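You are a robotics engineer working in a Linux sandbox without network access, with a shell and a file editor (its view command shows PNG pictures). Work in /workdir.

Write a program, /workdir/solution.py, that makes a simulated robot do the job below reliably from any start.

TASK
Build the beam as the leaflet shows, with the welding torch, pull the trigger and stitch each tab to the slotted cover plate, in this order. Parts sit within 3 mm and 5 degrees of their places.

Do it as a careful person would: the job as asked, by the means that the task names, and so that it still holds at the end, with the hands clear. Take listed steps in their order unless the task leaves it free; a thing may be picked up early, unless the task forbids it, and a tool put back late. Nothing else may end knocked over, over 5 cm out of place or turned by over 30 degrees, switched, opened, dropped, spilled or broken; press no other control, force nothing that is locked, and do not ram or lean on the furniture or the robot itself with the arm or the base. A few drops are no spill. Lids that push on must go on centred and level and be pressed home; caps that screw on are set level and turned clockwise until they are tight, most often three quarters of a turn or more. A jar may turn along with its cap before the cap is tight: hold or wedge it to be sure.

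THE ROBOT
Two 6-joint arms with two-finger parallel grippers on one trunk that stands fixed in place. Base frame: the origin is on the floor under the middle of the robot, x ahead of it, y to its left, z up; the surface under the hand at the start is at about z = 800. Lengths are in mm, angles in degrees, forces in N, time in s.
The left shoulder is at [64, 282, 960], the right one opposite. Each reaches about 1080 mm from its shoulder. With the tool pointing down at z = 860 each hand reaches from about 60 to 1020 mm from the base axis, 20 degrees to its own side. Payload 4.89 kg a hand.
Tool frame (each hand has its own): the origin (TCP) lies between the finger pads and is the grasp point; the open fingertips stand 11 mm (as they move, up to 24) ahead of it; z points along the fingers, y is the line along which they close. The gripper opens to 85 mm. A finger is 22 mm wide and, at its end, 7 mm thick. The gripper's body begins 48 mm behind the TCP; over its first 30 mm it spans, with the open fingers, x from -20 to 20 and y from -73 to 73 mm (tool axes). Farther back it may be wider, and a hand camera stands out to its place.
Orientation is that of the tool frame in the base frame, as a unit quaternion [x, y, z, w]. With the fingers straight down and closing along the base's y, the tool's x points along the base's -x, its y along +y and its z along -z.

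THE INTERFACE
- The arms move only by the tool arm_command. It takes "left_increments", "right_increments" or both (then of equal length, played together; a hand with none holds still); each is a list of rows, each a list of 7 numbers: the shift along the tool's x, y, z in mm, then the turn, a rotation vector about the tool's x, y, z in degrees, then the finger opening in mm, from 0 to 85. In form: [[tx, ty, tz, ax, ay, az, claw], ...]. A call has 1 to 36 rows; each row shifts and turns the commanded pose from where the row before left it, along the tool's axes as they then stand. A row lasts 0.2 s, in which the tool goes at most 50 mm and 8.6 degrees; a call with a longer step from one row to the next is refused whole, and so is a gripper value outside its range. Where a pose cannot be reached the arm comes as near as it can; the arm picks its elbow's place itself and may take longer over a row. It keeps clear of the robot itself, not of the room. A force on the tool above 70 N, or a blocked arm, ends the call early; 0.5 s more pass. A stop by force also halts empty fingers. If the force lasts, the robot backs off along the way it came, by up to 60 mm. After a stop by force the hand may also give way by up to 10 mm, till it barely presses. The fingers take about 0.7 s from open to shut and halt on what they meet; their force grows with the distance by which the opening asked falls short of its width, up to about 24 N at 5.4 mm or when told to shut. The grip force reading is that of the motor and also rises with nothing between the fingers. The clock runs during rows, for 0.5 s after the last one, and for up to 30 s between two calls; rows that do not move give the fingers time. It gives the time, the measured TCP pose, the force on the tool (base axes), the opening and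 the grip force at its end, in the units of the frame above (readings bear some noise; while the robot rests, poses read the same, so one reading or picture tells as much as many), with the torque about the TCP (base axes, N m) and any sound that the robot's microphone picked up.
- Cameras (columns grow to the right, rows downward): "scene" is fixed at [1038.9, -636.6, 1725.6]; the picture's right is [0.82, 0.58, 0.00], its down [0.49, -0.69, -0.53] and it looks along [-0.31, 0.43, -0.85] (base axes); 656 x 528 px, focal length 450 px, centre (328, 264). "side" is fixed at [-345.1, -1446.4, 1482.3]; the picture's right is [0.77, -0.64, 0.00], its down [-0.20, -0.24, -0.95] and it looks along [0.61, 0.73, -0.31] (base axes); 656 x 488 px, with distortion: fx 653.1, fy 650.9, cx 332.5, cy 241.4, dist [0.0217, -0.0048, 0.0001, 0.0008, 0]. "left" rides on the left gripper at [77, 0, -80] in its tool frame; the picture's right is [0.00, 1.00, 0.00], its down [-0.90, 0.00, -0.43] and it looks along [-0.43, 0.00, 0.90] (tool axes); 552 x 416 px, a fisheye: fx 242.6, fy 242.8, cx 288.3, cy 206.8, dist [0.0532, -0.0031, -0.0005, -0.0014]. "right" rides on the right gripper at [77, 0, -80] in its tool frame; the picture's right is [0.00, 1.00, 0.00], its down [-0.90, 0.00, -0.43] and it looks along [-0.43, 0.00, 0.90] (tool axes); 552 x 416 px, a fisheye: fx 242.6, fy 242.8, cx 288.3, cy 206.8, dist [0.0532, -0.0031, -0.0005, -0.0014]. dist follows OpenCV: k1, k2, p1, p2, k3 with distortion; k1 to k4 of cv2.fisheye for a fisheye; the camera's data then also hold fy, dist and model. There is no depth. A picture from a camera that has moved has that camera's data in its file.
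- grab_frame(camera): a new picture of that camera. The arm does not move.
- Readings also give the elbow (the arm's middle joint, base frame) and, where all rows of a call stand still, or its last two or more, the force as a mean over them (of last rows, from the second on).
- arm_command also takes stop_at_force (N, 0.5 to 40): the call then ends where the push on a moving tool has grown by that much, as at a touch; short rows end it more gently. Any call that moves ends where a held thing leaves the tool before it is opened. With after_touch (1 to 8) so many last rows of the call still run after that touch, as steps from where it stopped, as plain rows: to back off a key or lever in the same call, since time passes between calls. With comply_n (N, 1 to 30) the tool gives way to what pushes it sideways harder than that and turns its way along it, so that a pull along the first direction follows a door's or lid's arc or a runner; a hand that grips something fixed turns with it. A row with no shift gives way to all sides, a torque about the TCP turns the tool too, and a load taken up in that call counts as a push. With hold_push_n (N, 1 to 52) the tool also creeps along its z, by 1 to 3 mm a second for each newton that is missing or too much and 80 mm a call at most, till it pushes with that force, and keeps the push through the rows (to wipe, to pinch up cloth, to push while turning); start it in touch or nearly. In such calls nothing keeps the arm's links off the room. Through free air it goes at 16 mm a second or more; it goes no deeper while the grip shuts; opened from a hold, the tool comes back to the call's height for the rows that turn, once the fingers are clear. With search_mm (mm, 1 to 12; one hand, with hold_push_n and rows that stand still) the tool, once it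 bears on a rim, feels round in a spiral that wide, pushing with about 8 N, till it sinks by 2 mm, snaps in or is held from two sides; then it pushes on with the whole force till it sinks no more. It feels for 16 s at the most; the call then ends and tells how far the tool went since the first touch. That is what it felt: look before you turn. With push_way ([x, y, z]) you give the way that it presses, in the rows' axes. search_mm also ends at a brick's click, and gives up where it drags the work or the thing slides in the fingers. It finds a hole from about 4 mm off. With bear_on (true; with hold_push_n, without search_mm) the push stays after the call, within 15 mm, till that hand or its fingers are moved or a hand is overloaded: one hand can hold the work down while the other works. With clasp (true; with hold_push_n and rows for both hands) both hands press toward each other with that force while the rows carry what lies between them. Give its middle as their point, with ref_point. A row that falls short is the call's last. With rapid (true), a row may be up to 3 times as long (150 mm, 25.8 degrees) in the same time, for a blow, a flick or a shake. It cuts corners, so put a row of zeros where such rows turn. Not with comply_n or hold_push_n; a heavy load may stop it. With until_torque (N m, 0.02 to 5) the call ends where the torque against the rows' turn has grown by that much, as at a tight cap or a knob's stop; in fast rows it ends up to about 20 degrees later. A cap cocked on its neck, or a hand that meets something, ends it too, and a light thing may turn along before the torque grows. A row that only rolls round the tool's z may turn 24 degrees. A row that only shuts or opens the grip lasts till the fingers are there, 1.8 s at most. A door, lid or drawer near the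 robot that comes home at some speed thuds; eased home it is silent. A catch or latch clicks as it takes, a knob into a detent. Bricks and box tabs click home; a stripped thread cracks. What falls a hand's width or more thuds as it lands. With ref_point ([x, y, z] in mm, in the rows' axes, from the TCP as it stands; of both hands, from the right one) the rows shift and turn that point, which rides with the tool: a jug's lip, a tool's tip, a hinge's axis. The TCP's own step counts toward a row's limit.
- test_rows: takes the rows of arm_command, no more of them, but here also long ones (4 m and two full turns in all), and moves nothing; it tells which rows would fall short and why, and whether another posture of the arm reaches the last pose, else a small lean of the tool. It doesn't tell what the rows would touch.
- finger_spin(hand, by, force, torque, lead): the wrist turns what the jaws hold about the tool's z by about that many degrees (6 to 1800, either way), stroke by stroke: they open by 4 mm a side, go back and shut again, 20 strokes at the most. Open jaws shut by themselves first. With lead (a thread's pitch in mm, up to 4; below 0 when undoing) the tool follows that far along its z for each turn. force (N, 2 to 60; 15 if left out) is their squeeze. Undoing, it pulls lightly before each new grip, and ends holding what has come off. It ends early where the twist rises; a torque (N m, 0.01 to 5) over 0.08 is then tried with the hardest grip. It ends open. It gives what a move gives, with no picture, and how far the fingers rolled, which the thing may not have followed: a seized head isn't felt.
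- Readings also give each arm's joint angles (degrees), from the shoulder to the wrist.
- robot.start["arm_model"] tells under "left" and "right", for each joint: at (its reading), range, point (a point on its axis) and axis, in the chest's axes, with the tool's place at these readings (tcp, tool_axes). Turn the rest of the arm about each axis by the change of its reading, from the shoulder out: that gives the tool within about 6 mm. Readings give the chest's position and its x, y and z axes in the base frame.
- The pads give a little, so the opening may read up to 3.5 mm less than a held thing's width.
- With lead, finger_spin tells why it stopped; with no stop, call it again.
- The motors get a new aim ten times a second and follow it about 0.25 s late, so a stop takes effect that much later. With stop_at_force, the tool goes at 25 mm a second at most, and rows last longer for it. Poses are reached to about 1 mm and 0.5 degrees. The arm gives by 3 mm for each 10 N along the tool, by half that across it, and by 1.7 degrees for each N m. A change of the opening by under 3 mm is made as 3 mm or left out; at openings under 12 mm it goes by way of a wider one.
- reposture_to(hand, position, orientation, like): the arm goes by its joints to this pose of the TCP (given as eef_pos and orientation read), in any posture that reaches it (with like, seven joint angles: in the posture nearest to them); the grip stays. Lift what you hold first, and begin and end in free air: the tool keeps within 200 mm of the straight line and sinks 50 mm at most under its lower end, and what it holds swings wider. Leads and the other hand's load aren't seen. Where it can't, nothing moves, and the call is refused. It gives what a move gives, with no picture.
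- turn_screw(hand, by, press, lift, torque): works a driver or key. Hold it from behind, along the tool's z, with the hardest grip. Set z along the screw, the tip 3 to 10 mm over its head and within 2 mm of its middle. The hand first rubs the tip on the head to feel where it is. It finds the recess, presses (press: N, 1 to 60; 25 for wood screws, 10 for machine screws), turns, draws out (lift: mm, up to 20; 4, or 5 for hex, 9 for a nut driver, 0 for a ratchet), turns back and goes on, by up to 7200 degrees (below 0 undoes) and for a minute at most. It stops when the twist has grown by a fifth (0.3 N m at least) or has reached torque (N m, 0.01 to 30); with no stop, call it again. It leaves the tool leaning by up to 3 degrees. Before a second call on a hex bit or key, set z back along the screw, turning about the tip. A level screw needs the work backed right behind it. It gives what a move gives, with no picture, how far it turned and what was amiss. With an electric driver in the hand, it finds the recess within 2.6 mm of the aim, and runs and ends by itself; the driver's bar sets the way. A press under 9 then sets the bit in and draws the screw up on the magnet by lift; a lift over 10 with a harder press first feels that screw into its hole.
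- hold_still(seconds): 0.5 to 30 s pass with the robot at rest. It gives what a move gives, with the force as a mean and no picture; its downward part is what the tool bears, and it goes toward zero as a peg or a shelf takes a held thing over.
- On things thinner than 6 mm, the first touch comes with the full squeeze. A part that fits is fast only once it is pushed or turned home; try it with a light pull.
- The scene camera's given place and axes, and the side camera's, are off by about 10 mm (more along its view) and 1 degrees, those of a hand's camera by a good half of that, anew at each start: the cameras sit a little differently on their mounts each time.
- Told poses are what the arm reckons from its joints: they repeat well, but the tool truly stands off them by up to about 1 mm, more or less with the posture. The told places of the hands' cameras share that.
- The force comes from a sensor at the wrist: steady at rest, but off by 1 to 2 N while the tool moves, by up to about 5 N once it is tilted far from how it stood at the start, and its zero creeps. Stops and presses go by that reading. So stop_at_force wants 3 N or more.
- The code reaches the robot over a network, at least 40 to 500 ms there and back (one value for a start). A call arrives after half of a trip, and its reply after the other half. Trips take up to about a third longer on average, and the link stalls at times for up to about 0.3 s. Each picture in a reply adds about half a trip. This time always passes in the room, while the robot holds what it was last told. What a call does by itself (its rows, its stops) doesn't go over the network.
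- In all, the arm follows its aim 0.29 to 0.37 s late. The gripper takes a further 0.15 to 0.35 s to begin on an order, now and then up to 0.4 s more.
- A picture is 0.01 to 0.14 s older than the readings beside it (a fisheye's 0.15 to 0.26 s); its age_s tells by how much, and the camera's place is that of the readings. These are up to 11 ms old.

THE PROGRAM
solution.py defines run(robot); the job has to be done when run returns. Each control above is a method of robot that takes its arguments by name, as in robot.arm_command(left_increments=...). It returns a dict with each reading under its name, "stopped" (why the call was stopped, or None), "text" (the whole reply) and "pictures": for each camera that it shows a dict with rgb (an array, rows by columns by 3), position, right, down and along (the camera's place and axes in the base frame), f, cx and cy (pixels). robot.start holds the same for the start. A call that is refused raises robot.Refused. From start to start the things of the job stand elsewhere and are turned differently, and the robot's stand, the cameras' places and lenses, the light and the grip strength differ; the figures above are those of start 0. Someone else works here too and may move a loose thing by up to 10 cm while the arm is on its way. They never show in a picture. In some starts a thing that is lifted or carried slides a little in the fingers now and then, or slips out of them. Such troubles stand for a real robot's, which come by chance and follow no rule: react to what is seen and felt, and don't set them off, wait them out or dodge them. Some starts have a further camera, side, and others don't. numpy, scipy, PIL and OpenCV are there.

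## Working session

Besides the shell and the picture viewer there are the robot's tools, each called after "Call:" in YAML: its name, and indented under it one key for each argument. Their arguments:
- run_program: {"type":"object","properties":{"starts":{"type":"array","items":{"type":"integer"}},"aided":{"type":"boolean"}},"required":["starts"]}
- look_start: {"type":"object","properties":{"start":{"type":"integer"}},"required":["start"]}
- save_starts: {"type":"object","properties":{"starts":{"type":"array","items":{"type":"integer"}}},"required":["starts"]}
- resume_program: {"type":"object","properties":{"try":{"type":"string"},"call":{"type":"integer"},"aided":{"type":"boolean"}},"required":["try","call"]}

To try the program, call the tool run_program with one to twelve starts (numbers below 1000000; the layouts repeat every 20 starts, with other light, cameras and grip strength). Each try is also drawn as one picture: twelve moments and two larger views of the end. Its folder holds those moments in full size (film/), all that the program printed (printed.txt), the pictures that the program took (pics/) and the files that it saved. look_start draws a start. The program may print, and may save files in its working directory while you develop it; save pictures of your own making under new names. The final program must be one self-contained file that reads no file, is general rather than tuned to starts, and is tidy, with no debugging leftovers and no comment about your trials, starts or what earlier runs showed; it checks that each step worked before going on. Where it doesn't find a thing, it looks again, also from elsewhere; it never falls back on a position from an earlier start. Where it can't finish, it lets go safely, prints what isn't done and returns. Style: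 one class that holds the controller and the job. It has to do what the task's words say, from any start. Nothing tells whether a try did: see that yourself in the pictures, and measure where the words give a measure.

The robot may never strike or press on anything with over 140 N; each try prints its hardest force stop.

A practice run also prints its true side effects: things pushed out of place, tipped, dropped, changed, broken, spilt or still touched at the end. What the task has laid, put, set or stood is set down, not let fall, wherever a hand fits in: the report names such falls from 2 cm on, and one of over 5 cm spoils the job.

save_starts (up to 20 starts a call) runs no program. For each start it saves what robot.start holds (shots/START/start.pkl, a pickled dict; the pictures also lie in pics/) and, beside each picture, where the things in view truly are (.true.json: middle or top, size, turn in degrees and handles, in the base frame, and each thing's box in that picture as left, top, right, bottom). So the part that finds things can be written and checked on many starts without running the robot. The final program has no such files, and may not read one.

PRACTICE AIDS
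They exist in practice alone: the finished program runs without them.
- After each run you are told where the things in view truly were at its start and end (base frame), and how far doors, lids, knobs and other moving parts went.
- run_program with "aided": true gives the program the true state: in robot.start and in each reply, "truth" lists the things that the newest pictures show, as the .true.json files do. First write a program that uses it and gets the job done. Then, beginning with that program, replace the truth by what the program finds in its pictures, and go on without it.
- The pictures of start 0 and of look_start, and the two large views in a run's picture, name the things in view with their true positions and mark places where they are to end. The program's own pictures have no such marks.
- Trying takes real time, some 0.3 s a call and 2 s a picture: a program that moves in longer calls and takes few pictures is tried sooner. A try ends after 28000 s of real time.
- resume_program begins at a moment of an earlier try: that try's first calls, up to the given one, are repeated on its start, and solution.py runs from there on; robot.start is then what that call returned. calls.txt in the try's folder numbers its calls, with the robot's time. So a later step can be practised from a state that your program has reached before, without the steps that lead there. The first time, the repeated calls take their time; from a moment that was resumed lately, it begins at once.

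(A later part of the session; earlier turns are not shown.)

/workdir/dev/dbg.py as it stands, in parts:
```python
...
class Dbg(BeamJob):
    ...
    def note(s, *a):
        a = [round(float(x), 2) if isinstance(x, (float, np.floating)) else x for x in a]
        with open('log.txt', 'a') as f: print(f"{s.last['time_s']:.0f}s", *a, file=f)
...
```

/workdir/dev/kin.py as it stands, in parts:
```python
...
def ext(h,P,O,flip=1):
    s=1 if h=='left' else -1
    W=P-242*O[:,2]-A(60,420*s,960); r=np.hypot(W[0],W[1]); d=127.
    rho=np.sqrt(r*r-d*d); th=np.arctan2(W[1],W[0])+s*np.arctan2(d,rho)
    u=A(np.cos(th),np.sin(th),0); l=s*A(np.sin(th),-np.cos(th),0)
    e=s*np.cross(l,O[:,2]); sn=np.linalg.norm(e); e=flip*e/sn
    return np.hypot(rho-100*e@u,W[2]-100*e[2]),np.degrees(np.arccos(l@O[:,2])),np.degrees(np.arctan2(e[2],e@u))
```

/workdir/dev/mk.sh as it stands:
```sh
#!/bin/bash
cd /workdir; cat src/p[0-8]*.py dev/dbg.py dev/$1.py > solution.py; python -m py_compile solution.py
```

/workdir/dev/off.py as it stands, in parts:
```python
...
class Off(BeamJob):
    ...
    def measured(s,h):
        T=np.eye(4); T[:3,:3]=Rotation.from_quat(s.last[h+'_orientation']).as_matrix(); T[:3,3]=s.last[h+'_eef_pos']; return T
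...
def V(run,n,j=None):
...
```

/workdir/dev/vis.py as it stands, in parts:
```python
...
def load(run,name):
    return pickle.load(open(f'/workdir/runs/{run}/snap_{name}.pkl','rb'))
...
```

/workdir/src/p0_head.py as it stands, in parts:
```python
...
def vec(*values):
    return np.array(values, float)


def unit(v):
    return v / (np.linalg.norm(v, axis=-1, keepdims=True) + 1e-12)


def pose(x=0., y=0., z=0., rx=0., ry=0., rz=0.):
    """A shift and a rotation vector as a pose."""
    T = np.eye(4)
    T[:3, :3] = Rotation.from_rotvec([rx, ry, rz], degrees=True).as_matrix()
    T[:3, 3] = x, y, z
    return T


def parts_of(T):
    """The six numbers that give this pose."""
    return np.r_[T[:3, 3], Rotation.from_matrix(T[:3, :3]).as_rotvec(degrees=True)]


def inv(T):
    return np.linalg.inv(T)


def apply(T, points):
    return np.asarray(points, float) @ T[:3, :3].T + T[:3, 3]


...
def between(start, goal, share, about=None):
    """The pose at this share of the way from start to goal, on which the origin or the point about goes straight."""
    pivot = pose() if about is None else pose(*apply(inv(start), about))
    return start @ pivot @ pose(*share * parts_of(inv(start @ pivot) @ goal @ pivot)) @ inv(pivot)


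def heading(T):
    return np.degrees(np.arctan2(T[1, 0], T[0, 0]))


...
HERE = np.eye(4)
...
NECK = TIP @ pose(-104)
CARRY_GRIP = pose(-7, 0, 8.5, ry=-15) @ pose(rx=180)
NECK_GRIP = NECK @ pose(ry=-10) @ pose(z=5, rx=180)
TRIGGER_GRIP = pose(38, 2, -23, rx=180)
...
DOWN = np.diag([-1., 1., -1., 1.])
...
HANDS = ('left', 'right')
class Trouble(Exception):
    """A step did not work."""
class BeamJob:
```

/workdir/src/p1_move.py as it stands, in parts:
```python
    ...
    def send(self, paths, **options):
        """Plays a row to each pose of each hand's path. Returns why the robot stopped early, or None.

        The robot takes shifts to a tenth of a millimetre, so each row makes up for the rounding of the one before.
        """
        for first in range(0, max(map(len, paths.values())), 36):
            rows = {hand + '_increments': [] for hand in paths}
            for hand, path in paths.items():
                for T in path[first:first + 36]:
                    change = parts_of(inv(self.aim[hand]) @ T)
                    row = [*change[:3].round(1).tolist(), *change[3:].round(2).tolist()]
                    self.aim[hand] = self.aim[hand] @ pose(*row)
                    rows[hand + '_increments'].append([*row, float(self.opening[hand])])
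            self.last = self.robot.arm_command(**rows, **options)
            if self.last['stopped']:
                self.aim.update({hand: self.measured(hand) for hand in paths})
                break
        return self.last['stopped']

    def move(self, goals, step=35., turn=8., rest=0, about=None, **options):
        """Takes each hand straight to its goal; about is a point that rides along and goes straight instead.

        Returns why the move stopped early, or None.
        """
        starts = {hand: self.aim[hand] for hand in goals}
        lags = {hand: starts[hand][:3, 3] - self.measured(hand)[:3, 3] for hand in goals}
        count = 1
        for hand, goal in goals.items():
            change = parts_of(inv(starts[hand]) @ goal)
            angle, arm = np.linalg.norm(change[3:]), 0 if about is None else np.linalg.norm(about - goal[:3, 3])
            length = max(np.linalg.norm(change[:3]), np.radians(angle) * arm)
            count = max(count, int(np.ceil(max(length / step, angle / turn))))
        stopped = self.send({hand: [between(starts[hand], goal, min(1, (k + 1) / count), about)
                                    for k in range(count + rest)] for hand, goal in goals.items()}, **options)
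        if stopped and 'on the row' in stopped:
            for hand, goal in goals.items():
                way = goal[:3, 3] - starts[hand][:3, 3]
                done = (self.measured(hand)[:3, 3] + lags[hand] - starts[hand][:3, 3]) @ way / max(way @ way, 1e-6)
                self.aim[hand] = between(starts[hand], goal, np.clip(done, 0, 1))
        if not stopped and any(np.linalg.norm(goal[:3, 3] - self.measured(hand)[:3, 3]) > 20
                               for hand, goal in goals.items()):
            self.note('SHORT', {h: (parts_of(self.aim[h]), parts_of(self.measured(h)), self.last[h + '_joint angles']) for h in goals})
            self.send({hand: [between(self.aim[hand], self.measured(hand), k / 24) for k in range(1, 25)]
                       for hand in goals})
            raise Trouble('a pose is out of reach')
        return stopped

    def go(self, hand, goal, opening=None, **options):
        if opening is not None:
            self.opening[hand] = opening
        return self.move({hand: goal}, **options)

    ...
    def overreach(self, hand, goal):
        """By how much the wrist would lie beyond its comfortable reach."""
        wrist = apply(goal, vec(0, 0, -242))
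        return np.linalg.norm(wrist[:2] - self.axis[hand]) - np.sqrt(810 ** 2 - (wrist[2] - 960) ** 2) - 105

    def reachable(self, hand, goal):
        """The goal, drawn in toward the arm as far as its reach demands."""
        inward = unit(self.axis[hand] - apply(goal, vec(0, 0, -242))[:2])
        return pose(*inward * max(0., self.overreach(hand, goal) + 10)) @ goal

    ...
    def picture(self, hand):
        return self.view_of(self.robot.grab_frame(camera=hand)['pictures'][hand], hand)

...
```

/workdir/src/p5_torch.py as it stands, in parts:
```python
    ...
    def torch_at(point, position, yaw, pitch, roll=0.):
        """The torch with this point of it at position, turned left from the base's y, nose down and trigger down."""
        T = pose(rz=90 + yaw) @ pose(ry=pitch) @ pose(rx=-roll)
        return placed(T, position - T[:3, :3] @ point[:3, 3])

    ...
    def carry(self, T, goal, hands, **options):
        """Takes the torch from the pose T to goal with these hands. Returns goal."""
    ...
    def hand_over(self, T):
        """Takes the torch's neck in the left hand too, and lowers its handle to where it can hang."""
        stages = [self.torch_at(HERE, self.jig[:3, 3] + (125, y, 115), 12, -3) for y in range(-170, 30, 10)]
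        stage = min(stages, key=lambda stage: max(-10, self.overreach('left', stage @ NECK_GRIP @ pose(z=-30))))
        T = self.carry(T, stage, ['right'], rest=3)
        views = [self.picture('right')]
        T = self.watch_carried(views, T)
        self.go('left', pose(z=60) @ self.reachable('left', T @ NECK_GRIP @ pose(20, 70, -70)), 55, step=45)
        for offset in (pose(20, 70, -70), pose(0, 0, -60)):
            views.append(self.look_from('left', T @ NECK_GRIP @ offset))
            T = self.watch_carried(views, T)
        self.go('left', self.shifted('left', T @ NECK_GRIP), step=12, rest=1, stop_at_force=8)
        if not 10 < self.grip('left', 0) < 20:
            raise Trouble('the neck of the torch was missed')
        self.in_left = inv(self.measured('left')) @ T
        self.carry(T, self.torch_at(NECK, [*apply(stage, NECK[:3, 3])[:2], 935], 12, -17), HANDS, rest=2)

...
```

```bash
cd /workdir/dev; cat > t28.py <<'E'
from off import *
for run,ns in (('051',(4,5,6,8,10,11,12,13,15,16,17)),('047',(4,5,6,8,10,11,12,13,15,20))):
  for n in ns:
    j,l=V(run,n)
    print(run,n,l.hand,'hands', parts_of(inv(j.measured('left')@inv(NECK_GRIP)@TRIGGER_GRIP)@j.measured('right')), j.last['time_s'], j.last['left_joint angles'], j.last['right_joint angles'])
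E
python t28.py; python -c "
import pickle;M=pickle.load(open('/workdir/shots/0/start.pkl','rb'))['arm_model'];print(M['left']['range'],M['right']['range'])"
```

```text
051 4 left hands [-105.95  -35.07   56.      7.96   13.25   -1.48] 788.7 [16.0, 53.5, 0.0, 27.4, 76.9, 102.2, -26.8] [2.6, 52.0, 0.0, 47.6, 97.0, 72.1, 81.6]
051 5 left hands [-44.28  -0.54  42.58   7.27  13.5   -1.52] 791.4 [20.5, 55.9, 0.0, 26.1, 76.5, 101.3, -22.3] [2.6, 52.0, 0.0, 47.6, 97.0, 72.1, 81.6]
051 6 left hands [-45.3    6.4  -35.82   6.43  13.9   -5.21] 812.5 [21.7, 72.2, 0.0, 3.2, 57.4, 106.4, -15.9] [0.6, 59.8, 0.0, 39.5, 86.4, 62.6, 70.4]
051 8 left hands [  1.19 -16.68   2.08   4.91  -1.22   3.44] 822.7 [21.7, 72.1, 0.0, 3.4, 57.5, 106.4, -15.9] [8.1, 55.0, 0.0, 50.7, 100.3, 75.7, 89.3]
051 10 left hands [ 3.83 -4.51 22.46  3.73  1.55 -0.97] 841.1 [21.7, 55.2, 0.0, 34.3, 88.2, 96.3, -18.6] [7.8, 49.4, 0.0, 52.4, 106.7, 90.2, 85.7]
051 11 left hands [ 5.27 -3.29 25.37  3.84  1.63 -2.06] 846.3 [20.5, 46.7, 0.0, 52.0, 112.1, 84.4, -17.3] [10.3, 45.7, 0.0, 51.5, 108.8, 107.8, 83.3]
051 12 left hands [11.54 -0.28 23.86  2.8   1.91 -2.48] 851.4 [18.9, 42.2, 0.0, 66.8, 137.4, 73.0, -11.4] [14.8, 43.5, 0.0, 52.5, 115.1, 125.3, 78.7]
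051 13 left hands [16.99  1.87 21.2   2.12  2.64 -3.22] 856.7 [17.8, 43.0, 0.0, 77.3, 165.9, 64.0, -0.2] [20.0, 43.3, 0.0, 55.9, 128.2, 141.8, 68.4]
051 15 left hands [17.45 -0.02 18.36  1.93  2.3  -2.69] 866.5 [18.1, 48.7, 0.0, 76.2, 170.7, 64.1, 0.0] [19.5, 45.9, 0.0, 60.1, 136.0, 141.9, 67.7]
051 16 left hands [17.98 -0.24 18.03  1.97  2.46 -3.24] 869.2 [18.2, 48.7, 0.0, 76.0, 170.4, 64.3, 0.0] [19.4, 45.5, 0.0, 60.6, 136.2, 141.6, 67.2]
051 17 left hands [26.17 -2.03 19.67  1.13  2.78 -3.78] 879.4 [16.2, 47.3, 0.0, 77.9, 170.7, 62.3, -1.5] [21.2, 47.4, 0.0, 57.1, 133.4, 142.6, 68.6]
047 4 left hands [-92.77 -47.46  41.64   2.28  11.87  -0.49] 464.2 [29.6, 45.3, 0.0, 41.8, 74.0, 95.9, -3.7] [-8.2, 29.4, 0.0, 85.0, 106.0, 74.4, 62.3]
047 5 left hands [-35.67  -3.45  27.45   0.78  12.63  -0.69] 466.4 [33.9, 50.6, 0.0, 35.4, 72.2, 93.3, 0.2] [-8.2, 29.4, 0.0, 85.1, 106.0, 74.4, 62.3]
047 6 left hands [-43.79   9.17 -34.92   1.34  12.78  -2.44] 479.6 [35.9, 57.3, 0.0, 31.5, 64.7, 98.6, 5.2] [-10.7, 35.3, 0.0, 83.8, 101.8, 65.6, 54.2]
047 8 left hands [ -1.46 -11.36  -0.77  -2.62   0.33   3.7 ] 488.1 [35.9, 57.2, 0.0, 31.6, 64.7, 98.6, 5.1] [-4.4, 29.2, 0.0, 97.9, 122.4, 73.4, 70.6]
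047 10 left hands [-0.17  0.14  5.3   0.06 -0.06 -0.49] 505.9 [34.1, 44.2, 0.0, 54.1, 92.2, 93.8, 0.3] [-0.1, 24.9, 0.0, 93.2, 123.6, 89.1, 71.9]
047 11 left hands [ 0.1  -1.28  8.25  0.34  0.14 -0.37] 510.9 [31.1, 34.5, 0.0, 73.6, 119.6, 86.2, -2.4] [6.3, 21.0, 0.0, 91.5, 127.0, 106.2, 75.5]
047 12 left hands [ 0.05  0.06  9.73  0.02 -0.06 -0.57] 515.4 [26.9, 29.0, 0.0, 89.8, 146.5, 76.7, -2.0] [15.1, 20.6, 0.0, 89.1, 130.5, 125.1, 77.2]
047 13 left hands [ 0.63  0.01 11.23  0.27  0.16 -0.45] 520.5 [22.1, 29.3, 0.0, 102.5, 175.8, 66.4, 3.6] [24.6, 24.4, 0.0, 85.4, 133.8, 144.2, 75.8]
047 15 left hands [ 0.27 -0.53 10.04  0.01 -0.01 -0.3 ] 525.9 [23.7, 35.1, 0.0, 101.2, 180.7, 67.6, 4.7] [22.9, 25.9, 0.0, 90.7, 142.7, 143.6, 73.5]
047 20 left hands [ 0.97  0.38  9.15 -0.11 -0.04 -0.51] 577.1 [29.7, 39.6, 0.0, 90.8, 176.3, 71.8, 9.2] [16.3, 22.5, 0.0, 96.0, 152.1, 140.3, 63.8]
[[-170.0, 170.0], [-95.0, 112.0], [0.0, 0.0], [2.0, 164.0], [-66.0, 273.0], [-170.0, 170.0], [-175.0, 175.0]] [[-170.0, 170.0], [-95.0, 112.0], [0.0, 0.0], [2.0, 164.0], [-66.0, 273.0], [-170.0, 170.0], [-175.0, 175.0]]
```

```bash
cd /workdir/dev; cat > k6.py <<'E'
from off import *
from kin import ext, ik
j=Off(); j.axis={'left':vec(60,420),'right':vec(60,-420)}
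def E(h,T): return ext(h,T[:3,3],T[:3,:3])[0]
for J in ((735,-135),(685,-185),(685,15),(635,-185),(585,-135)):
  print(J)
  for yaw in (7,12):
    for y in range(-170,61,20):
        st=BeamJob.torch_at(HERE,vec(J[0]+125,J[1]+y,915),yaw,-3)
        hang=BeamJob.torch_at(NECK,vec(*apply(st,NECK[:3,3])[:2],935),yaw,-17)
        L=[E('left',st@NECK_GRIP@o) for o in (pose(20,70,-70),pose(0,0,-60),HERE)]+[E('left',hang@NECK_GRIP)]
        R=[E('right',st@CARRY_GRIP),E('right',hang@CARRY_GRIP),E('right',hang@TRIGGER_GRIP)]
        if max(L[1:])<830 and max(L[1:])>740: print('  ',yaw,y,np.round(L),np.round(R),'over',round(j.overreach('left',hang@NECK_GRIP)),round(j.overreach('right',hang@CARRY_GRIP)))
E
python k6.py
```

```text
(735, -135)
   7 -10 [831. 818. 788. 823.] [749. 730. 742.] over 5 -78
   7 10 [824. 810. 780. 814.] [753. 733. 748.] over -5 -74
   7 30 [818. 802. 772. 804.] [758. 737. 754.] over -14 -69
   7 50 [812. 794. 764. 795.] [764. 742. 761.] over -23 -65
   12 -30 [821. 815. 785. 826.] [753. 739. 738.] over 6 -70
   12 -10 [814. 806. 776. 816.] [757. 742. 743.] over -4 -66
   12 10 [806. 798. 767. 806.] [761. 746. 750.] over -14 -63
   12 30 [800. 790. 759. 797.] [766. 750. 756.] over -23 -58
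   12 50 [794. 782. 751. 788.] [771. 754. 763.] over -32 -54
(685, -185)
   7 -30 [816. 809. 779. 819.] [688. 672. 675.] over -1 -137
   7 -10 [808. 799. 769. 808.] [692. 674. 680.] over -12 -135
   7 10 [800. 790. 759. 797.] [695. 676. 685.] over -23 -132
   7 30 [792. 781. 750. 787.] [699. 679. 691.] over -34 -128
   7 50 [784. 772. 741. 776.] [704. 683. 697.] over -44 -125
   12 -50 [808. 809. 778. 825.] [694. 684. 673.] over 2 -128
   12 -30 [799. 799. 768. 813.] [696. 685. 677.] over -9 -126
   12 -10 [791. 789. 757. 802.] [699. 687. 682.] over -21 -124
   12 10 [782. 779. 747. 791.] [703. 689. 687.] over -32 -121
   12 30 [774. 769. 738. 780.] [707. 692. 693.] over -42 -117
   12 50 [767. 760. 729. 770.] [712. 695. 699.] over -53 -114
(685, 15)
   7 -170 [792. 781. 750. 787.] [699. 679. 691.] over -34 -128
   7 -150 [784. 772. 741. 776.] [704. 683. 697.] over -44 -125
   7 -130 [777. 763. 732. 767.] [709. 687. 704.] over -54 -120
   7 -110 [771. 755. 724. 757.] [714. 691. 711.] over -63 -116
   7 -90 [764. 747. 716. 748.] [720. 696. 719.] over -72 -110
   12 -170 [774. 769. 738. 780.] [707. 692. 693.] over -42 -117
   12 -150 [767. 760. 729. 770.] [712. 695. 699.] over -53 -114
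   12 -130 [760. 752. 720. 760.] [717. 699. 706.] over -63 -109
   12 -110 [753. 743. 711. 750.] [722. 703. 713.] over -72 -105
   12 -90 [746. 735. 703. 741.] [728. 708. 721.] over -81 -99
(635, -185)
   7 -110 [815. 815. 784. 830.] [633. 621. 611.] over 8 -191
   7 -90 [804. 803. 772. 817.] [634. 620. 614.] over -5 -191
   7 -70 [794. 792. 761. 805.] [636. 621. 618.] over -17 -190
   7 -50 [785. 781. 749. 792.] [638. 621. 622.] over -30 -189
   7 -30 [775. 770. 738. 780.] [641. 623. 627.] over -42 -187
   7 -10 [766. 760. 728. 769.] [644. 625. 632.] over -53 -184
   7 10 [758. 749. 718. 757.] [648. 627. 638.] over -65 -181
   7 30 [749. 740. 708. 746.] [652. 630. 644.] over -76 -178
   12 -110 [798. 805. 774. 824.] [641. 634. 613.] over 1 -180
   12 -90 [788. 793. 762. 811.] [642. 633. 616.] over -12 -180
   12 -70 [778. 782. 750. 799.] [644. 633. 620.] over -25 -179
   12 -50 [768. 771. 738. 786.] [646. 634. 624.] over -37 -177
   12 -30 [759. 760. 727. 774.] [649. 635. 629.] over -50 -176
   12 -10 [749. 749. 717. 762.] [652. 637. 634.] over -62 -173
   12 10 [741. 739. 706. 751.] [656. 640. 640.] over -73 -170
(585, -135)
   7 -170 [782. 785. 753. 801.] [585. 572. 561.] over -23 -241
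   7 -150 [771. 772. 740. 787.] [586. 571. 564.] over -36 -241
   7 -130 [760. 760. 728. 774.] [587. 571. 567.] over -49 -240
   7 -110 [750. 749. 716. 761.] [589. 572. 571.] over -62 -239
   7 -90 [740. 737. 705. 749.] [592. 573. 576.] over -75 -237
   12 -170 [766. 775. 743. 796.] [593. 585. 563.] over -29 -230
   12 -150 [755. 763. 730. 782.] [594. 584. 566.] over -43 -230
   12 -130 [744. 751. 718. 769.] [595. 584. 570.] over -57 -229
   12 -110 [734. 739. 706. 756.] [597. 585. 574.] over -70 -228
   12 -90 [724. 727. 694. 743.] [600. 586. 578.] over -83 -226
```

```bash
cd /workdir; ls runs/051_start15/film; python -c "
from PIL import Image
import glob
f=sorted(glob.glob('runs/051_start15/film/*'))
ims=[Image.open(x) for x in f]
print([i.size for i in ims])
W,H=ims[0].size
o=Image.new('RGB',(W*2,H*2))
for k,i in enumerate([3,5,6,8]): o.paste(ims[i],(k%2*W,k//2*H))
o.save('pics/a.png')"
```

```text
00_733s.png
01_733s.png
02_734s.png
03_734s.png
04_774s.png
05_774s.png
06_815s.png
07_815s.png
08_858s.png
09_858s.png
10_898s.png
11_898s.png
[(640, 400), (640, 400), (640, 400), (640, 400), (640, 400), (640, 400), (640, 400), (640, 400), (640, 400), (640, 400), (640, 400), (640, 400)]
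```

View /workdir/pics/a.png

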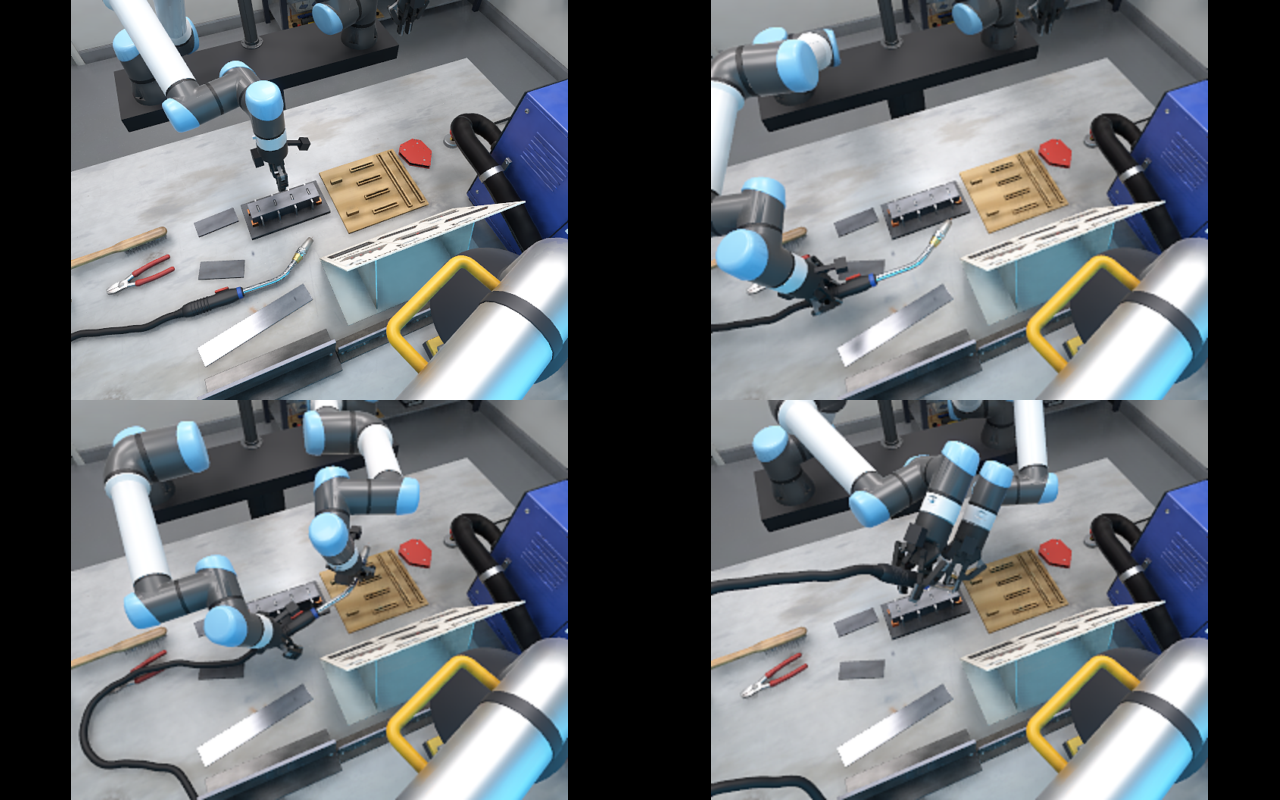

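```bash
cd /workdir; python - <<'E'
import json,glob
for s in (15,5,2,12):
    t=json.load(open(glob.glob(f'shots/{s}/pics/*scene.true.json')[0]))
    t=t if isinstance(t,list) else t.get('things',t)
    print(s)
    for x in t:
        if any(k in x['name'] for k in ('rib','rail')): continue
        print('  ',{k:v for k,v in x.items() if k not in('box',)})
    if s==15: continue
    break
E
```

```text
15
   {'name': 'slotted cover plate', 'centre': [765.0, 41.0, 827.0], 'size': [200.0, 50.0, 5.0], 'yaw': 0.0, 'tilt': 0, 'foot_top_z': [825.0, 830.0]}
   {'name': 'welding torch', 'centre': [895.0, -291.0, 814.0], 'size': [192.0, 31.0, 374.0], 'yaw': -144.0, 'tilt': 91, 'foot_top_z': [792.0, 836.0], 'handles': [[932.0, -411.0, 815.0]]}
   {'name': 'beam jig', 'centre': [735.0, -135.0, 813.0], 'size': [240.0, 120.0, 26.0], 'yaw': -90.0, 'tilt': 0, 'foot_top_z': [800.0, 826.0]}
   {'name': 'steel test coupon', 'centre': [700.0, -335.0, 803.0], 'size': [120.0, 50.0, 6.0], 'yaw': -86.0, 'tilt': 0, 'foot_top_z': [800.0, 806.0]}
   {'name': 'welding magnet', 'centre': [705.0, 326.0, 808.0], 'size': [120.0, 90.0, 15.0], 'yaw': 10.0, 'tilt': 0, 'foot_top_z': [801.0, 816.0]}
   {'name': 'magnetic earth clamp', 'centre': [695.0, 465.0, 831.0], 'size': [62.0, 52.0, 62.0], 'yaw': -90.0, 'tilt': 0, 'foot_top_z': [800.0, 862.0]}
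   {'name': 'trigger mode dial', 'centre': [880.0, 445.0, 1068.0], 'handles': [[873.0, 445.0, 1068.0]], 'moves': 'turns', 'axis': [1.0, 0.0, 0.0], 'pivot': [890.0, 445.0, 1068.0], 'now': 0.0, 'shut_open': [0.0, 70.0]}
   {'name': 'gas nozzle', 'centre': [870.0, -117.0, 813.0], 'size': [23.0, 22.0, 37.0], 'yaw': -144.0, 'tilt': 91, 'foot_top_z': [802.0, 825.0]}
   {'name': 'steel test coupon', 'centre': [850.0, -356.0, 803.0], 'size': [120.0, 50.0, 6.0], 'yaw': -109.0, 'tilt': 0, 'foot_top_z': [800.0, 806.0]}
   {'name': 'beam parts board', 'centre': [765.0, 135.0, 812.0], 'size': [260.0, 230.0, 25.0], 'yaw': -90.0, 'tilt': 0, 'foot_top_z': [800.0, 825.0]}
5
   {'name': 'slotted cover plate', 'centre': [715.0, -9.0, 827.0], 'size': [200.0, 50.0, 5.0], 'yaw': 0.0, 'tilt': 0, 'foot_top_z': [825.0, 830.0]}
   {'name': 'welding torch', 'centre': [845.0, -341.0, 814.0], 'size': [192.0, 31.0, 374.0], 'yaw': -144.0, 'tilt': 91, 'foot_top_z': [792.0, 836.0], 'handles': [[882.0, -461.0, 815.0]]}
   {'name': 'steel test coupon', 'centre': [650.0, -385.0, 803.0], 'size': [120.0, 50.0, 6.0], 'yaw': -86.0, 'tilt': 0, 'foot_top_z': [800.0, 806.0]}
   {'name': 'beam jig', 'centre': [685.0, -185.0, 813.0], 'size': [240.0, 120.0, 26.0], 'yaw': -90.0, 'tilt': 0, 'foot_top_z': [800.0, 826.0]}
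   {'name': 'steel test coupon', 'centre': [773.0, -418.0, 803.0], 'size': [120.0, 50.0, 6.0], 'yaw': -118.0, 'tilt': 0, 'foot_top_z': [800.0, 806.0]}
   {'name': 'welding magnet', 'centre': [655.0, 276.0, 808.0], 'size': [120.0, 90.0, 15.0], 'yaw': 10.0, 'tilt': 0, 'foot_top_z': [801.0, 816.0]}
   {'name': 'gas nozzle', 'centre': [820.0, -167.0, 813.0], 'size': [23.0, 22.0, 37.0], 'yaw': -144.0, 'tilt': 91, 'foot_top_z': [802.0, 825.0]}
   {'name': 'beam parts board', 'centre': [715.0, 85.0, 812.0], 'size': [260.0, 230.0, 25.0], 'yaw': -90.0, 'tilt': 0, 'foot_top_z': [800.0, 825.0]}
   {'name': 'trigger mode dial', 'centre': [830.0, 395.0, 1068.0], 'handles': [[823.0, 395.0, 1068.0]], 'moves': 'turns', 'axis': [1.0, 0.0, 0.0], 'pivot': [840.0, 395.0, 1068.0], 'now': 0.0, 'shut_open': [0.0, 70.0]}
   {'name': 'torch trigger', 'centre': [861.0, -417.0, 815.0], 'moves': 'slides', 'axis': [1.0, -0.04, 0.04], 'now': -0.0, 'shut_open': [0.0, 4.0]}
```

```bash
cd /workdir; python -c "
from PIL import Image
import glob
a=Image.open(glob.glob('shots/15/pics/*scene.png')[0]); b=Image.open(glob.glob('shots/15/pics/*side.png')[0])
o=Image.new('RGB',(a.width+b.width,max(a.height,b.height))); o.paste(a,(0,0)); o.paste(b,(a.width,0)); o.save('pics/a.png'); print(a.size,b.size)"; cat shots/15/pics/*scene.json; echo; cat shots/15/pics/*side.json
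```

```text
(656, 528) (656, 488)
{"position": [1313.9, -256.2, 1743.2], "right": [0.3612, 0.9325, 0.0], "down": [0.7944, -0.3077, -0.5237], "along": [-0.4883, 0.1892, -0.8519], "f": 492.3, "cx": 328.0, "cy": 264.0, "age_s": 0.049}
{"position": [406.6, -191.3, 1863.5], "right": [0.337, -0.9415, 0.0], "down": [-0.8657, -0.3099, -0.3932], "along": [0.3702, 0.1325, -0.9195], "f": 576.5, "cx": 332.5, "cy": 241.4, "fy": 574.5, "dist": [0.0217, -0.0048, 0.0001, 0.0008, 0], "model": "radial", "age_s": 0.025}
```

View /workdir/pics/a.png

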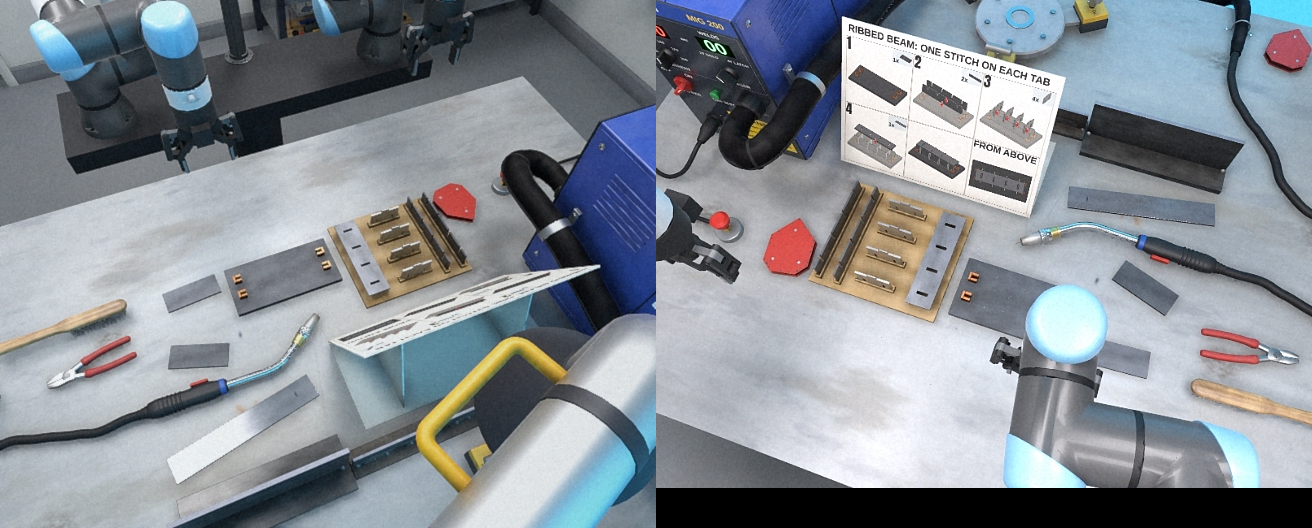

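```bash
cd /workdir; python - <<'E'
import json,glob,numpy as np
A=json.load(open(glob.glob('shots/15/pics/*scene.json')[0])); B=json.load(open(glob.glob('shots/15/pics/*side.json')[0]))
def ray(c,p):
    d=np.array(c['along'])+np.array(c['right'])*(p[0]-c['cx'])/c['f']+np.array(c['down'])*(p[1]-c['cy'])/c['f']; return np.array(c['position']),d/np.linalg.norm(d)
for a,b in (((330,341),(375,217)),((363,358),(410,64)),((598,266),(187,17))):
    (p,d),(q,e)=ray(A,a),ray(B,b); t=np.linalg.lstsq(np.array([d,-e]).T,q-p,rcond=None)[0]
    print(((p+t[0]*d+q+t[1]*e)/2-[735,-135,0]).round(), np.linalg.norm(p+t[0]*d-q-t[1]*e).round())
E
```

```text
[198.  34. 762.] 6.0
[ 356.   33. 1059.] 25.0
[ 340.  467. 1035.] 13.0
```

```bash
cd /workdir; cat > dev/e27.py <<'E'
def run(robot):
    j = Dbg(robot)
    def show(t): print(t, 'lag', parts_of(inv(j.measured('left')) @ j.aim['left']), j.last['left_joint angles'], [l for l in j.last['text'].split('\n') if 'reach' in l or 'lean' in l or 'short' in l])
    def to(T, n=12):
        a = j.aim['left']; j.send({'left': [between(a, T, min(1, k / n)) for k in range(1, n + 3)]})
    base = pose(700, 200, 1000) @ DOWN
    to(base); show('base')
    for over in (-10, 2, 6, 12, 30):
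        g = j.reachable('left', pose(1000, 100, 1000) @ DOWN)
        d = unit(vec(*(g[:2, 3] - j.axis['left']), 0))
        to(pose(*d * (over + 15)) @ g); show(f'over {over}')
        to(base); show(' back')
E
dev/mk.sh e27
```

```text
(no output)
```

Call:
run_program:
  starts: [6]

```text
start 6: the program ran to its end; ended at 42 s after 11 calls; force stops 0; side effects: none; picture: runs/052_start6/film.png
truly, at the start (base frame, mm): long notched rail middle [615.0, 347.0, 829.0], turned 0.0 degrees; long notched rail middle [615.0, 307.0, 829.0], turned 0.0 degrees; short cross rib middle [534.0, 237.0, 831.0], turned -90.0 degrees; short cross rib middle [588.0, 237.0, 831.0], turned -90.0 degrees; short cross rib middle [642.0, 237.0, 831.0], turned -90.0 degrees; short cross rib middle [696.0, 237.0, 831.0], turned -90.0 degrees; slotted cover plate middle [615.0, 141.0, 827.0], turned 0.0 degrees; welding torch middle [745.0, -191.0, 814.0], turned -144.0 degrees; beam jig middle [585.0, -35.0, 813.0], turned -90.0 degrees; trigger mode dial middle [730.0, 545.0, 1068.0], turned to 0.0 degrees (shut 0.0, open 70.0); steel test coupon middle [550.0, -235.0, 803.0], turned -86.0 degrees; steel test coupon middle [658.0, -241.0, 803.0], turned -109.0 degrees; gas nozzle middle [720.0, -17.0, 813.0], turned -144.0 degrees; gas test button middle [733.0, 612.0, 985.0], slid to -0.0 (shut 0.0, open 4.0); torch trigger middle [761.0, -268.0, 815.0], slid to -0.0 (shut 0.0, open 4.0); welding magnet middle [555.0, 426.0, 808.0], turned 10.0 degrees
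truly, at the end (base frame, mm): long notched rail middle [615.0, 347.0, 829.0], turned 0.0 degrees; long notched rail middle [615.0, 307.0, 829.0], turned 0.0 degrees; short cross rib middle [534.0, 237.0, 831.0], turned -90.0 degrees; short cross rib middle [588.0, 237.0, 831.0], turned -90.0 degrees; short cross rib middle [642.0, 237.0, 831.0], turned -90.0 degrees; short cross rib middle [696.0, 237.0, 831.0], turned -90.0 degrees; slotted cover plate middle [615.0, 141.0, 827.0], turned 0.0 degrees; welding torch middle [745.0, -191.0, 814.0], turned -144.0 degrees; beam parts board middle [615.0, 235.0, 812.0], turned -90.0 degrees; leaflet middle [887.0, 205.0, 933.0], turned -90.0 degrees; beam jig middle [585.0, -35.0, 813.0], turned -90.0 degrees; steel test coupon middle [550.0, -235.0, 803.0], turned -86.0 degrees; gas nozzle middle [720.0, -17.0, 813.0], turned -144.0 degrees; steel test coupon middle [658.0, -241.0, 803.0], turned -109.0 degrees; welding magnet middle [555.0, 426.0, 808.0], turned 10.0 degrees; trigger mode dial middle [730.0, 545.0, 1068.0], turned to 0.0 degrees (shut 0.0, open 70.0)
truly, parts that move: trigger mode dial turns from 0 (shut) to 70 (open) degrees: 0 at the start, 0 to 0 on the way, 0 at the end; gas test button slides from 0 (shut) to 4 (open) mm: -0 at the start, -0 to -0 on the way, -0 at the end; torch trigger slides from 0 (shut) to 4 (open) mm: -0 at the start, -0 to -0 on the way, -0 at the end; front magnet handle turns from 0 (shut) to 180 (open) degrees: 180 at the start, 180 to 180 on the way, 180 at the end
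base lag [ 0.1  -1.2  -0.34 -0.34 -0.   -0.12] [7.4, 25.7, 0.0, 79.3, 105.0, 89.7, 7.2] []
over -10 lag [ 0.   -0.7   0.34  0.46  0.23 -0.  ] [9.9, 58.1, 0.0, 23.5, 81.7, 90.4, 9.8] []
 back lag [ 0.2  -0.7  -0.55  0.23  0.23 -0.12] [7.6, 25.7, 0.0, 79.3, 105.2, 90.2, 7.5] []
over 2 lag [-0.   -0.9   0.35  0.23  0.11 -0.  ] [9.9, 63.3, 0.0, 13.3, 76.6, 90.2, 10.0] []
 back lag [ 0.2  -0.9  -0.05  0.   -0.   -0.  ] [7.5, 25.8, 0.0, 79.2, 104.9, 90.0, 7.5] []
over 6 lag [-0.2  -1.4   1.45  0.   -0.   -0.  ] [9.9, 66.1, 0.0, 7.5, 73.6, 90.0, 9.9] []
 back lag [ 0.3  -0.5  -0.25  0.   -0.   -0.  ] [7.5, 25.8, 0.0, 79.2, 104.9, 90.0, 7.5] []
over 12 lag [-2.56 -2.3   2.78 -0.11  0.69  0.11] [9.9, 67.6, 0.0, 4.4, 72.6, 90.0, 10.0] []
 back lag [ 0.2  -0.9   0.15  0.23  0.23  0.11] [7.5, 25.6, 0.0, 79.3, 105.2, 90.2, 7.6] []
over 30 lag [-19.56  -8.44   2.89   0.12   0.46   0.11] [10.0, 68.9, 0.0, 1.5, 71.0, 90.2, 10.1] ['left hand out of reach, approached as far as the arm can: row 12 (row 12: joint 3 at its end (1 is at the shoulder); short by 20.0 mm and 0.0 degrees)']
 back lag [-18.8   -6.94  -1.83   0.     0.34   0.11] [7.2, 23.0, 0.0, 83.6, 107.0, 90.0, 7.3] []
```

```bash
cd /workdir/dev; cat > t29.py <<'E'
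from off import *
def ypr(T):
    a,b,n=T[:3,:3].T; return vec(heading(T) - 90, -np.degrees(np.arcsin(a[2])), np.degrees(np.arctan2(-b[2], n[2])))
for run,ns in (('051',(5,6,8,10,13)),('047',(5,6,8,10,13))):
  for n in ns:
    j,l=V(run,n)
    print(run,n,'left',ypr(j.measured('left')@inv(NECK_GRIP)),j.measured('left')[:3,3],'right',ypr(j.measured('right')@inv(TRIGGER_GRIP)),ypr(j.measured('right')@inv(CARRY_GRIP)), j.last['left_torque'],j.last['right_torque'])
    if n==6: print(j.last['text'][:600])
E
python t29.py
```

```text
051 5 left [ 8.23 -4.59  6.87] [ 794.8   52.4 1007.5] right [ 10.6  -17.97   0.03] [10.59 -2.97  0.03] [0.04, -0.13, -0.03] [-0.12, 0.09, -0.83]
051 6 left [ 10.86 -15.72   0.53] [785.8  59.9 936.9] right [ 16.05 -29.77  -3.92] [ 17.1  -14.8   -3.52] [0.07, -0.02, -0.71] [0.1, 0.3, 0.14]
time_s: 812.5
left_eef_pos: [785.8, 59.9, 936.9]
left_orientation: [0.337, 0.918, 0.149, -0.148]
left_force: [-1.6, -0.8, -0.8]
left_mean force: [-1.03, -1.6, -0.96]
left_torque: [0.07, -0.02, -0.71]
left_grip_width: 17.6
left_finger_force: 22.0
left_joint angles: [21.7, 72.2, 0.0, 3.2, 57.4, 106.4, -15.9]
left_elbow: [432.9, 264.1, 1090.1]
right_eef_pos: [860.9, -165.6, 879.1]
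right_orientation: [0.574, 0.777, 0.128, -0.225]
right_force: [2.3, -0.4, -0.6]
right_mean force: [1.21, -0.46, -0.7]
right_torque: [0.1, 0.3, 0.14]
right_grip_width: 85.2
right_finger_force: 0.0
right_joint angles: [0.
051 8 left [ 10.86 -15.72   0.53] [785.7  60.  936.9] right [  7.35 -14.36  -5.3 ] [ 8.72  0.58 -5.13] [0.1, 0.03, -0.68] [-0.01, 0.08, 0.03]
051 10 left [10.94  1.94  8.59] [796.6  10.6 962.9] right [12.09  0.51  4.84] [10.79 15.46  5.02] [0.27, 0.01, -0.49] [0.39, -0.29, -0.12]
051 13 left [ 9.76 55.89 27.98] [799.9 -69.7 992.3] right [16.83 54.78 20.04] [ 2.92 68.33 32.37] [0.07, -0.33, -0.21] [0.11, -0.17, 0.64]
047 5 left [17.63 -5.08  0.2 ] [ 623.  -103.1  997.8] right [ 18.3  -17.71  -0.45] [18.42 -2.71 -0.43] [-0.04, 0.18, 0.03] [0.1, 0.11, -0.93]
047 6 left [ 18.53 -16.82  -0.34] [604.3 -95.1 938.6] right [ 21.06 -29.62  -0.68] [ 21.24 -14.62  -0.61] [-0.07, 0.51, -0.57] [-0.01, 0.3, 0.06]
time_s: 479.6
left_eef_pos: [604.3, -95.1, 938.6]
left_orientation: [0.273, 0.936, 0.142, -0.169]
left_force: [2.8, -1.7, 0.0]
left_mean force: [3.0, -1.29, 0.32]
left_torque: [-0.07, 0.51, -0.57]
left_grip_width: 17.6
left_finger_force: 23.5
left_joint angles: [35.9, 57.3, 0.0, 31.5, 64.7, 98.6, 5.2]
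left_elbow: [345.1, 205.1, 1189.9]
right_eef_pos: [710.6, -304.8, 875.4]
right_orientation: [0.546, 0.798, 0.14, -0.214]
right_force: [1.4, 0.4, -1.0]
right_mean force: [0.37, -0.01, -1.63]
right_torque: [-0.01, 0.3, 0.06]
right_grip_width: 85.3
right_finger_force: 0.5
right_joint angles: [-10.7,
047 8 left [ 18.42 -16.8   -0.36] [604.3 -94.9 938.8] right [ 14.55 -17.16   1.13] [14.26 -2.16  1.08] [-0.14, 0.54, -0.58] [0.11, 0.1, -0.02]
047 10 left [17.48  0.67  5.44] [ 621.5 -102.9  957.3] right [17.97  0.77  5.38] [16.52 15.7   5.59] [0.12, 0.18, -0.52] [0.32, 0.13, -0.17]
047 13 left [14.23 54.87 22.46] [646.7 -66.8 979.1] right [15.05 54.89 21.52] [ 0.22 68.23 34.66] [0.15, -0.11, -0.46] [0.05, 0.03, -0.1]
```

```bash
cd /workdir; python - <<'E'
import re
p='src/p1_move.py'; s=open(p).read()
s=s.replace('''            if self.last['stopped']:
                self.aim.update({hand: self.measured(hand) for hand in paths})
                break
        return self.last['stopped']
''','''            if self.last['stopped']:
                self.aim.update({hand: self.measured(hand) for hand in paths})
                break
            short = [hand for hand in paths if f'{hand} hand out of reach' in self.last['text']]
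            if short:
                self.note('SHORT', {h: (parts_of(self.aim[h]), parts_of(self.measured(h)), self.last[h + '_joint angles']) for h in short})
                missed = max(np.linalg.norm((self.aim[hand] - self.measured(hand))[:3, 3]) for hand in short)
                self.last = self.robot.hold_still(seconds=1)
                self.aim.update({hand: self.measured(hand) for hand in short})
                if missed > 20:
                    raise Trouble('a pose is out of reach')
        return self.last['stopped']
''')
a=s.index("        if not stopped and any(np.linalg.norm(goal"); b=s.index("        return stopped\n\n    def go")
s=s[:a]+s[b:]
a=s.index("        wrist = apply(goal, vec(0, 0, -242))\n"); b=s.index("    def reachable")
s=s[:a]+'''        wrist = apply(goal, vec(0, 0, -242)) - (*self.axis[hand], 960)
        radius = np.sqrt(wrist[:2] @ wrist[:2] - 127 ** 2)
        turn = np.arctan2(wrist[1], wrist[0]) + np.sign(self.axis[hand][1]) * np.arctan2(127, radius)
        link = 100 * unit(np.cross(vec(np.sin(turn), -np.cos(turn), 0), goal[:3, 2]))
        return np.hypot(radius - link[:2] @ vec(np.cos(turn), np.sin(turn)), wrist[2] - link[2]) - 805

'''+s[b:]
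open(p,'w').write(s)
p='src/p5_torch.py'; s=open(p).read()
a=s.index("        stages = [self.torch_at(HERE"); b=s.index("        views = [self.picture('right')]")
s=s[:a]+'''        for along in range(-170, 90, 10):
            stage = self.torch_at(HERE, apply(self.jig, vec(along, -135, 115)), 12, -3)
            hanging = self.torch_at(NECK, [*apply(stage, NECK[:3, 3])[:2], 935], 12, -17)
            if self.overreach('left', hanging @ NECK_GRIP) < -8:
                break
        T = self.carry(T, stage, ['right'], rest=3)
'''+s[b:]
s=s.replace("self.go('left', pose(z=60) @ self.reachable('left', T @ NECK_GRIP @ pose(20, 70, -70)), 55, step=45)","self.go('left', self.reachable('left', pose(z=60) @ T @ NECK_GRIP @ pose(20, 70, -70)), 55, step=45)")
s=s.replace("self.carry(T, self.torch_at(NECK, [*apply(stage, NECK[:3, 3])[:2], 935], 12, -17), HANDS, rest=2)","self.carry(T, hanging, HANDS, rest=2)")
open(p,'w').write(s)
E
cd dev; cat > k7.py <<'E'
from off import *
from kin import ext
j=Off(); j.axis={'left':vec(60,420),'right':vec(60,-420)}
for h in HANDS:
  for T in (pose(800,100,900)@DOWN, pose(700,-100,1000,ry=20,rx=10)@DOWN):
    print(j.overreach(h,T)+805, ext(h,T[:3,3],T[:3,:3]))
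E
python k7.py; cd ..; dev/mk.sh r8
```

```text
719.5574807107257 (np.float64(719.5574807106287), np.float64(90.0), np.float64(0.0))
867.5352595044649 (np.float64(867.5352595043913), np.float64(88.74633277715681), np.float64(-22.327308251932532))
816.0272665820853 (np.float64(816.0272665819878), np.float64(90.0), np.float64(0.0))
730.6529918767292 (np.float64(730.6529918766522), np.float64(76.3831196555787), np.float64(-17.907546630077817))
```

Call:
resume_program:
  try: "033_start15"
  call: 366
  aided: true

```text
start 15: the program ran to its end; ended at 821 s after 30 calls; force stops 0; side effects: none; picture: runs/053_start15/film.png
truly, at the start (base frame, mm): long notched rail middle [765.0, 247.0, 829.0], turned 0.0 degrees; long notched rail middle [765.0, 207.0, 829.0], turned 0.0 degrees; short cross rib middle [684.0, 137.0, 831.0], turned -90.0 degrees; short cross rib middle [738.0, 137.0, 831.0], turned -90.0 degrees; short cross rib middle [792.0, 137.0, 831.0], turned -90.0 degrees; short cross rib middle [846.0, 137.0, 831.0], turned -90.0 degrees; slotted cover plate middle [765.0, 41.0, 827.0], turned 0.0 degrees; welding torch middle [895.0, -291.0, 814.0], turned -144.0 degrees; beam jig middle [735.0, -135.0, 813.0], turned -90.0 degrees; steel test coupon middle [700.0, -335.0, 803.0], turned -86.0 degrees; welding magnet middle [705.0, 326.0, 808.0], turned 10.0 degrees; magnetic earth clamp middle [695.0, 465.0, 831.0], turned -90.0 degrees; trigger mode dial middle [880.0, 445.0, 1068.0], turned to 0.0 degrees (shut 0.0, open 70.0); gas nozzle middle [870.0, -117.0, 813.0], turned -144.0 degrees; steel test coupon middle [850.0, -356.0, 803.0], turned -109.0 degrees; beam parts board middle [765.0, 135.0, 812.0],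 turned -90.0 degrees
truly, at the end (base frame, mm): long notched rail middle [715.0, -136.0, 832.0], turned -90.0 degrees; long notched rail middle [755.0, -136.0, 832.0], turned -90.0 degrees; short cross rib middle [735.0, -211.0, 834.0], turned 0.0 degrees; short cross rib middle [735.0, -161.0, 834.0], turned 0.0 degrees; short cross rib middle [736.0, -111.0, 834.0], turned 0.0 degrees; short cross rib middle [736.0, -61.0, 834.0], turned 0.0 degrees; slotted cover plate middle [735.0, -136.0, 854.0], turned -90.0 degrees; welding torch middle [792.0, 40.0, 899.0], turned -137.0 degrees; torch trigger middle [818.0, -30.0, 876.0], slid to -0.0 (shut 0.0, open 4.0); gas nozzle middle [745.0, 201.0, 952.0], turned -137.0 degrees; beam parts board middle [765.0, 135.0, 812.0], turned -90.0 degrees; beam jig middle [735.0, -135.0, 813.0], turned -90.0 degrees; leaflet middle [1015.0, 110.0, 933.0], turned -90.0 degrees; welding magnet middle [705.0, 326.0, 808.0], turned 10.0 degrees; flat steel plate middle [1021.0, -308.0, 803.0], turned -79.0 degrees; steel test coupon middle [850.0, -356.0, 803.0], turned -109.0 degrees
truly, parts that move: trigger mode dial turns from 0 (shut) to 70 (open) degrees: 0 at the start, 0 to 0 on the way, 0 at the end; torch trigger slides from 0 (shut) to 4 (open) mm: -0 at the start, -0 to -0 on the way, -0 at the end
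Stitching was broken off: the nozzle is not where the hands should have it.
TROUBLE the nozzle is not where the hands should have it
```

```bash
cd /workdir; cat runs/053*/log.txt | cut -c1-250; python -c "
import pickle
from PIL import Image
o=Image.new('RGB',(552*2,416*2))
for k,n in enumerate((3,4,5,6)): o.paste(Image.fromarray(pickle.load(open(f'runs/053_start15/v{n:03d}.pkl','rb'))['pic']['rgb']),(k%2*552,k//2*416))
o.save('pics/a.png')"
```

```text
740s pic 1 right take_torch find look_from
740s spot torch 0.94
753s pic 2 right weld take_torch look_from
753s refresh torch [ 1.2  -1.42  1.09] 0.89
784s pic 3 right run weld hand_over
784s watch [-1.11 -2.69  2.07 -5.67 -0.88  6.29] 0.84
784s    ypr [ 4.43 -2.35  3.5 ] H [869.34 -78.26 912.62] tip [753.74 231.49 920.06]
793s pic 4 left weld hand_over look_from
793s watch [-1.97  0.02  1.19  0.97  1.74  0.39] 0.85
793s    ypr [ 4.39 -4.1   2.46] H [869.41 -79.54 911.11] tip [753.96 229.79 929.9 ]
797s pic 5 left weld hand_over look_from
797s watch [ 0.5   0.18  0.1   1.49 -0.08  0.46] 0.88
797s    ypr [ 4.33 -4.02  0.9 ] H [869.34 -79.05 911.17] tip [754.14 230.25 932.  ]
813s pic 6 left watch_hanging see_nozzle see_nozzle
813s wire [ 6.08 -0.5   5.72 -0.01 -4.61 -3.75] 0.62 elev -18.58 [-0.7, -0.9, -6.5] [0.6, -1.6, -0.4] -0.69 18.4 85.2
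813s wire [-1.54  3.63 10.18  0.15 -7.59 -5.63] 0.67 elev -21.81 [-0.7, -0.9, -6.5] [0.6, -1.6, -0.4] -0.69 18.4 85.2
820s pic 7 left watch_hanging see_nozzle see_nozzle
820s wire [ 6.1  -0.47  5.92  0.06 -4.24 -3.82] 0.64 elev -18.19 [-0.5, -1.0, -6.3] [0.7, -1.6, -0.5] -0.68 18.4 85.2
820s wire [ 6.13 -0.45  6.2  -0.02 -3.78 -3.88] 0.62 elev -17.74 [-0.5, -1.0, -6.3] [0.7, -1.6, -0.5] -0.68 18.4 85.2
```

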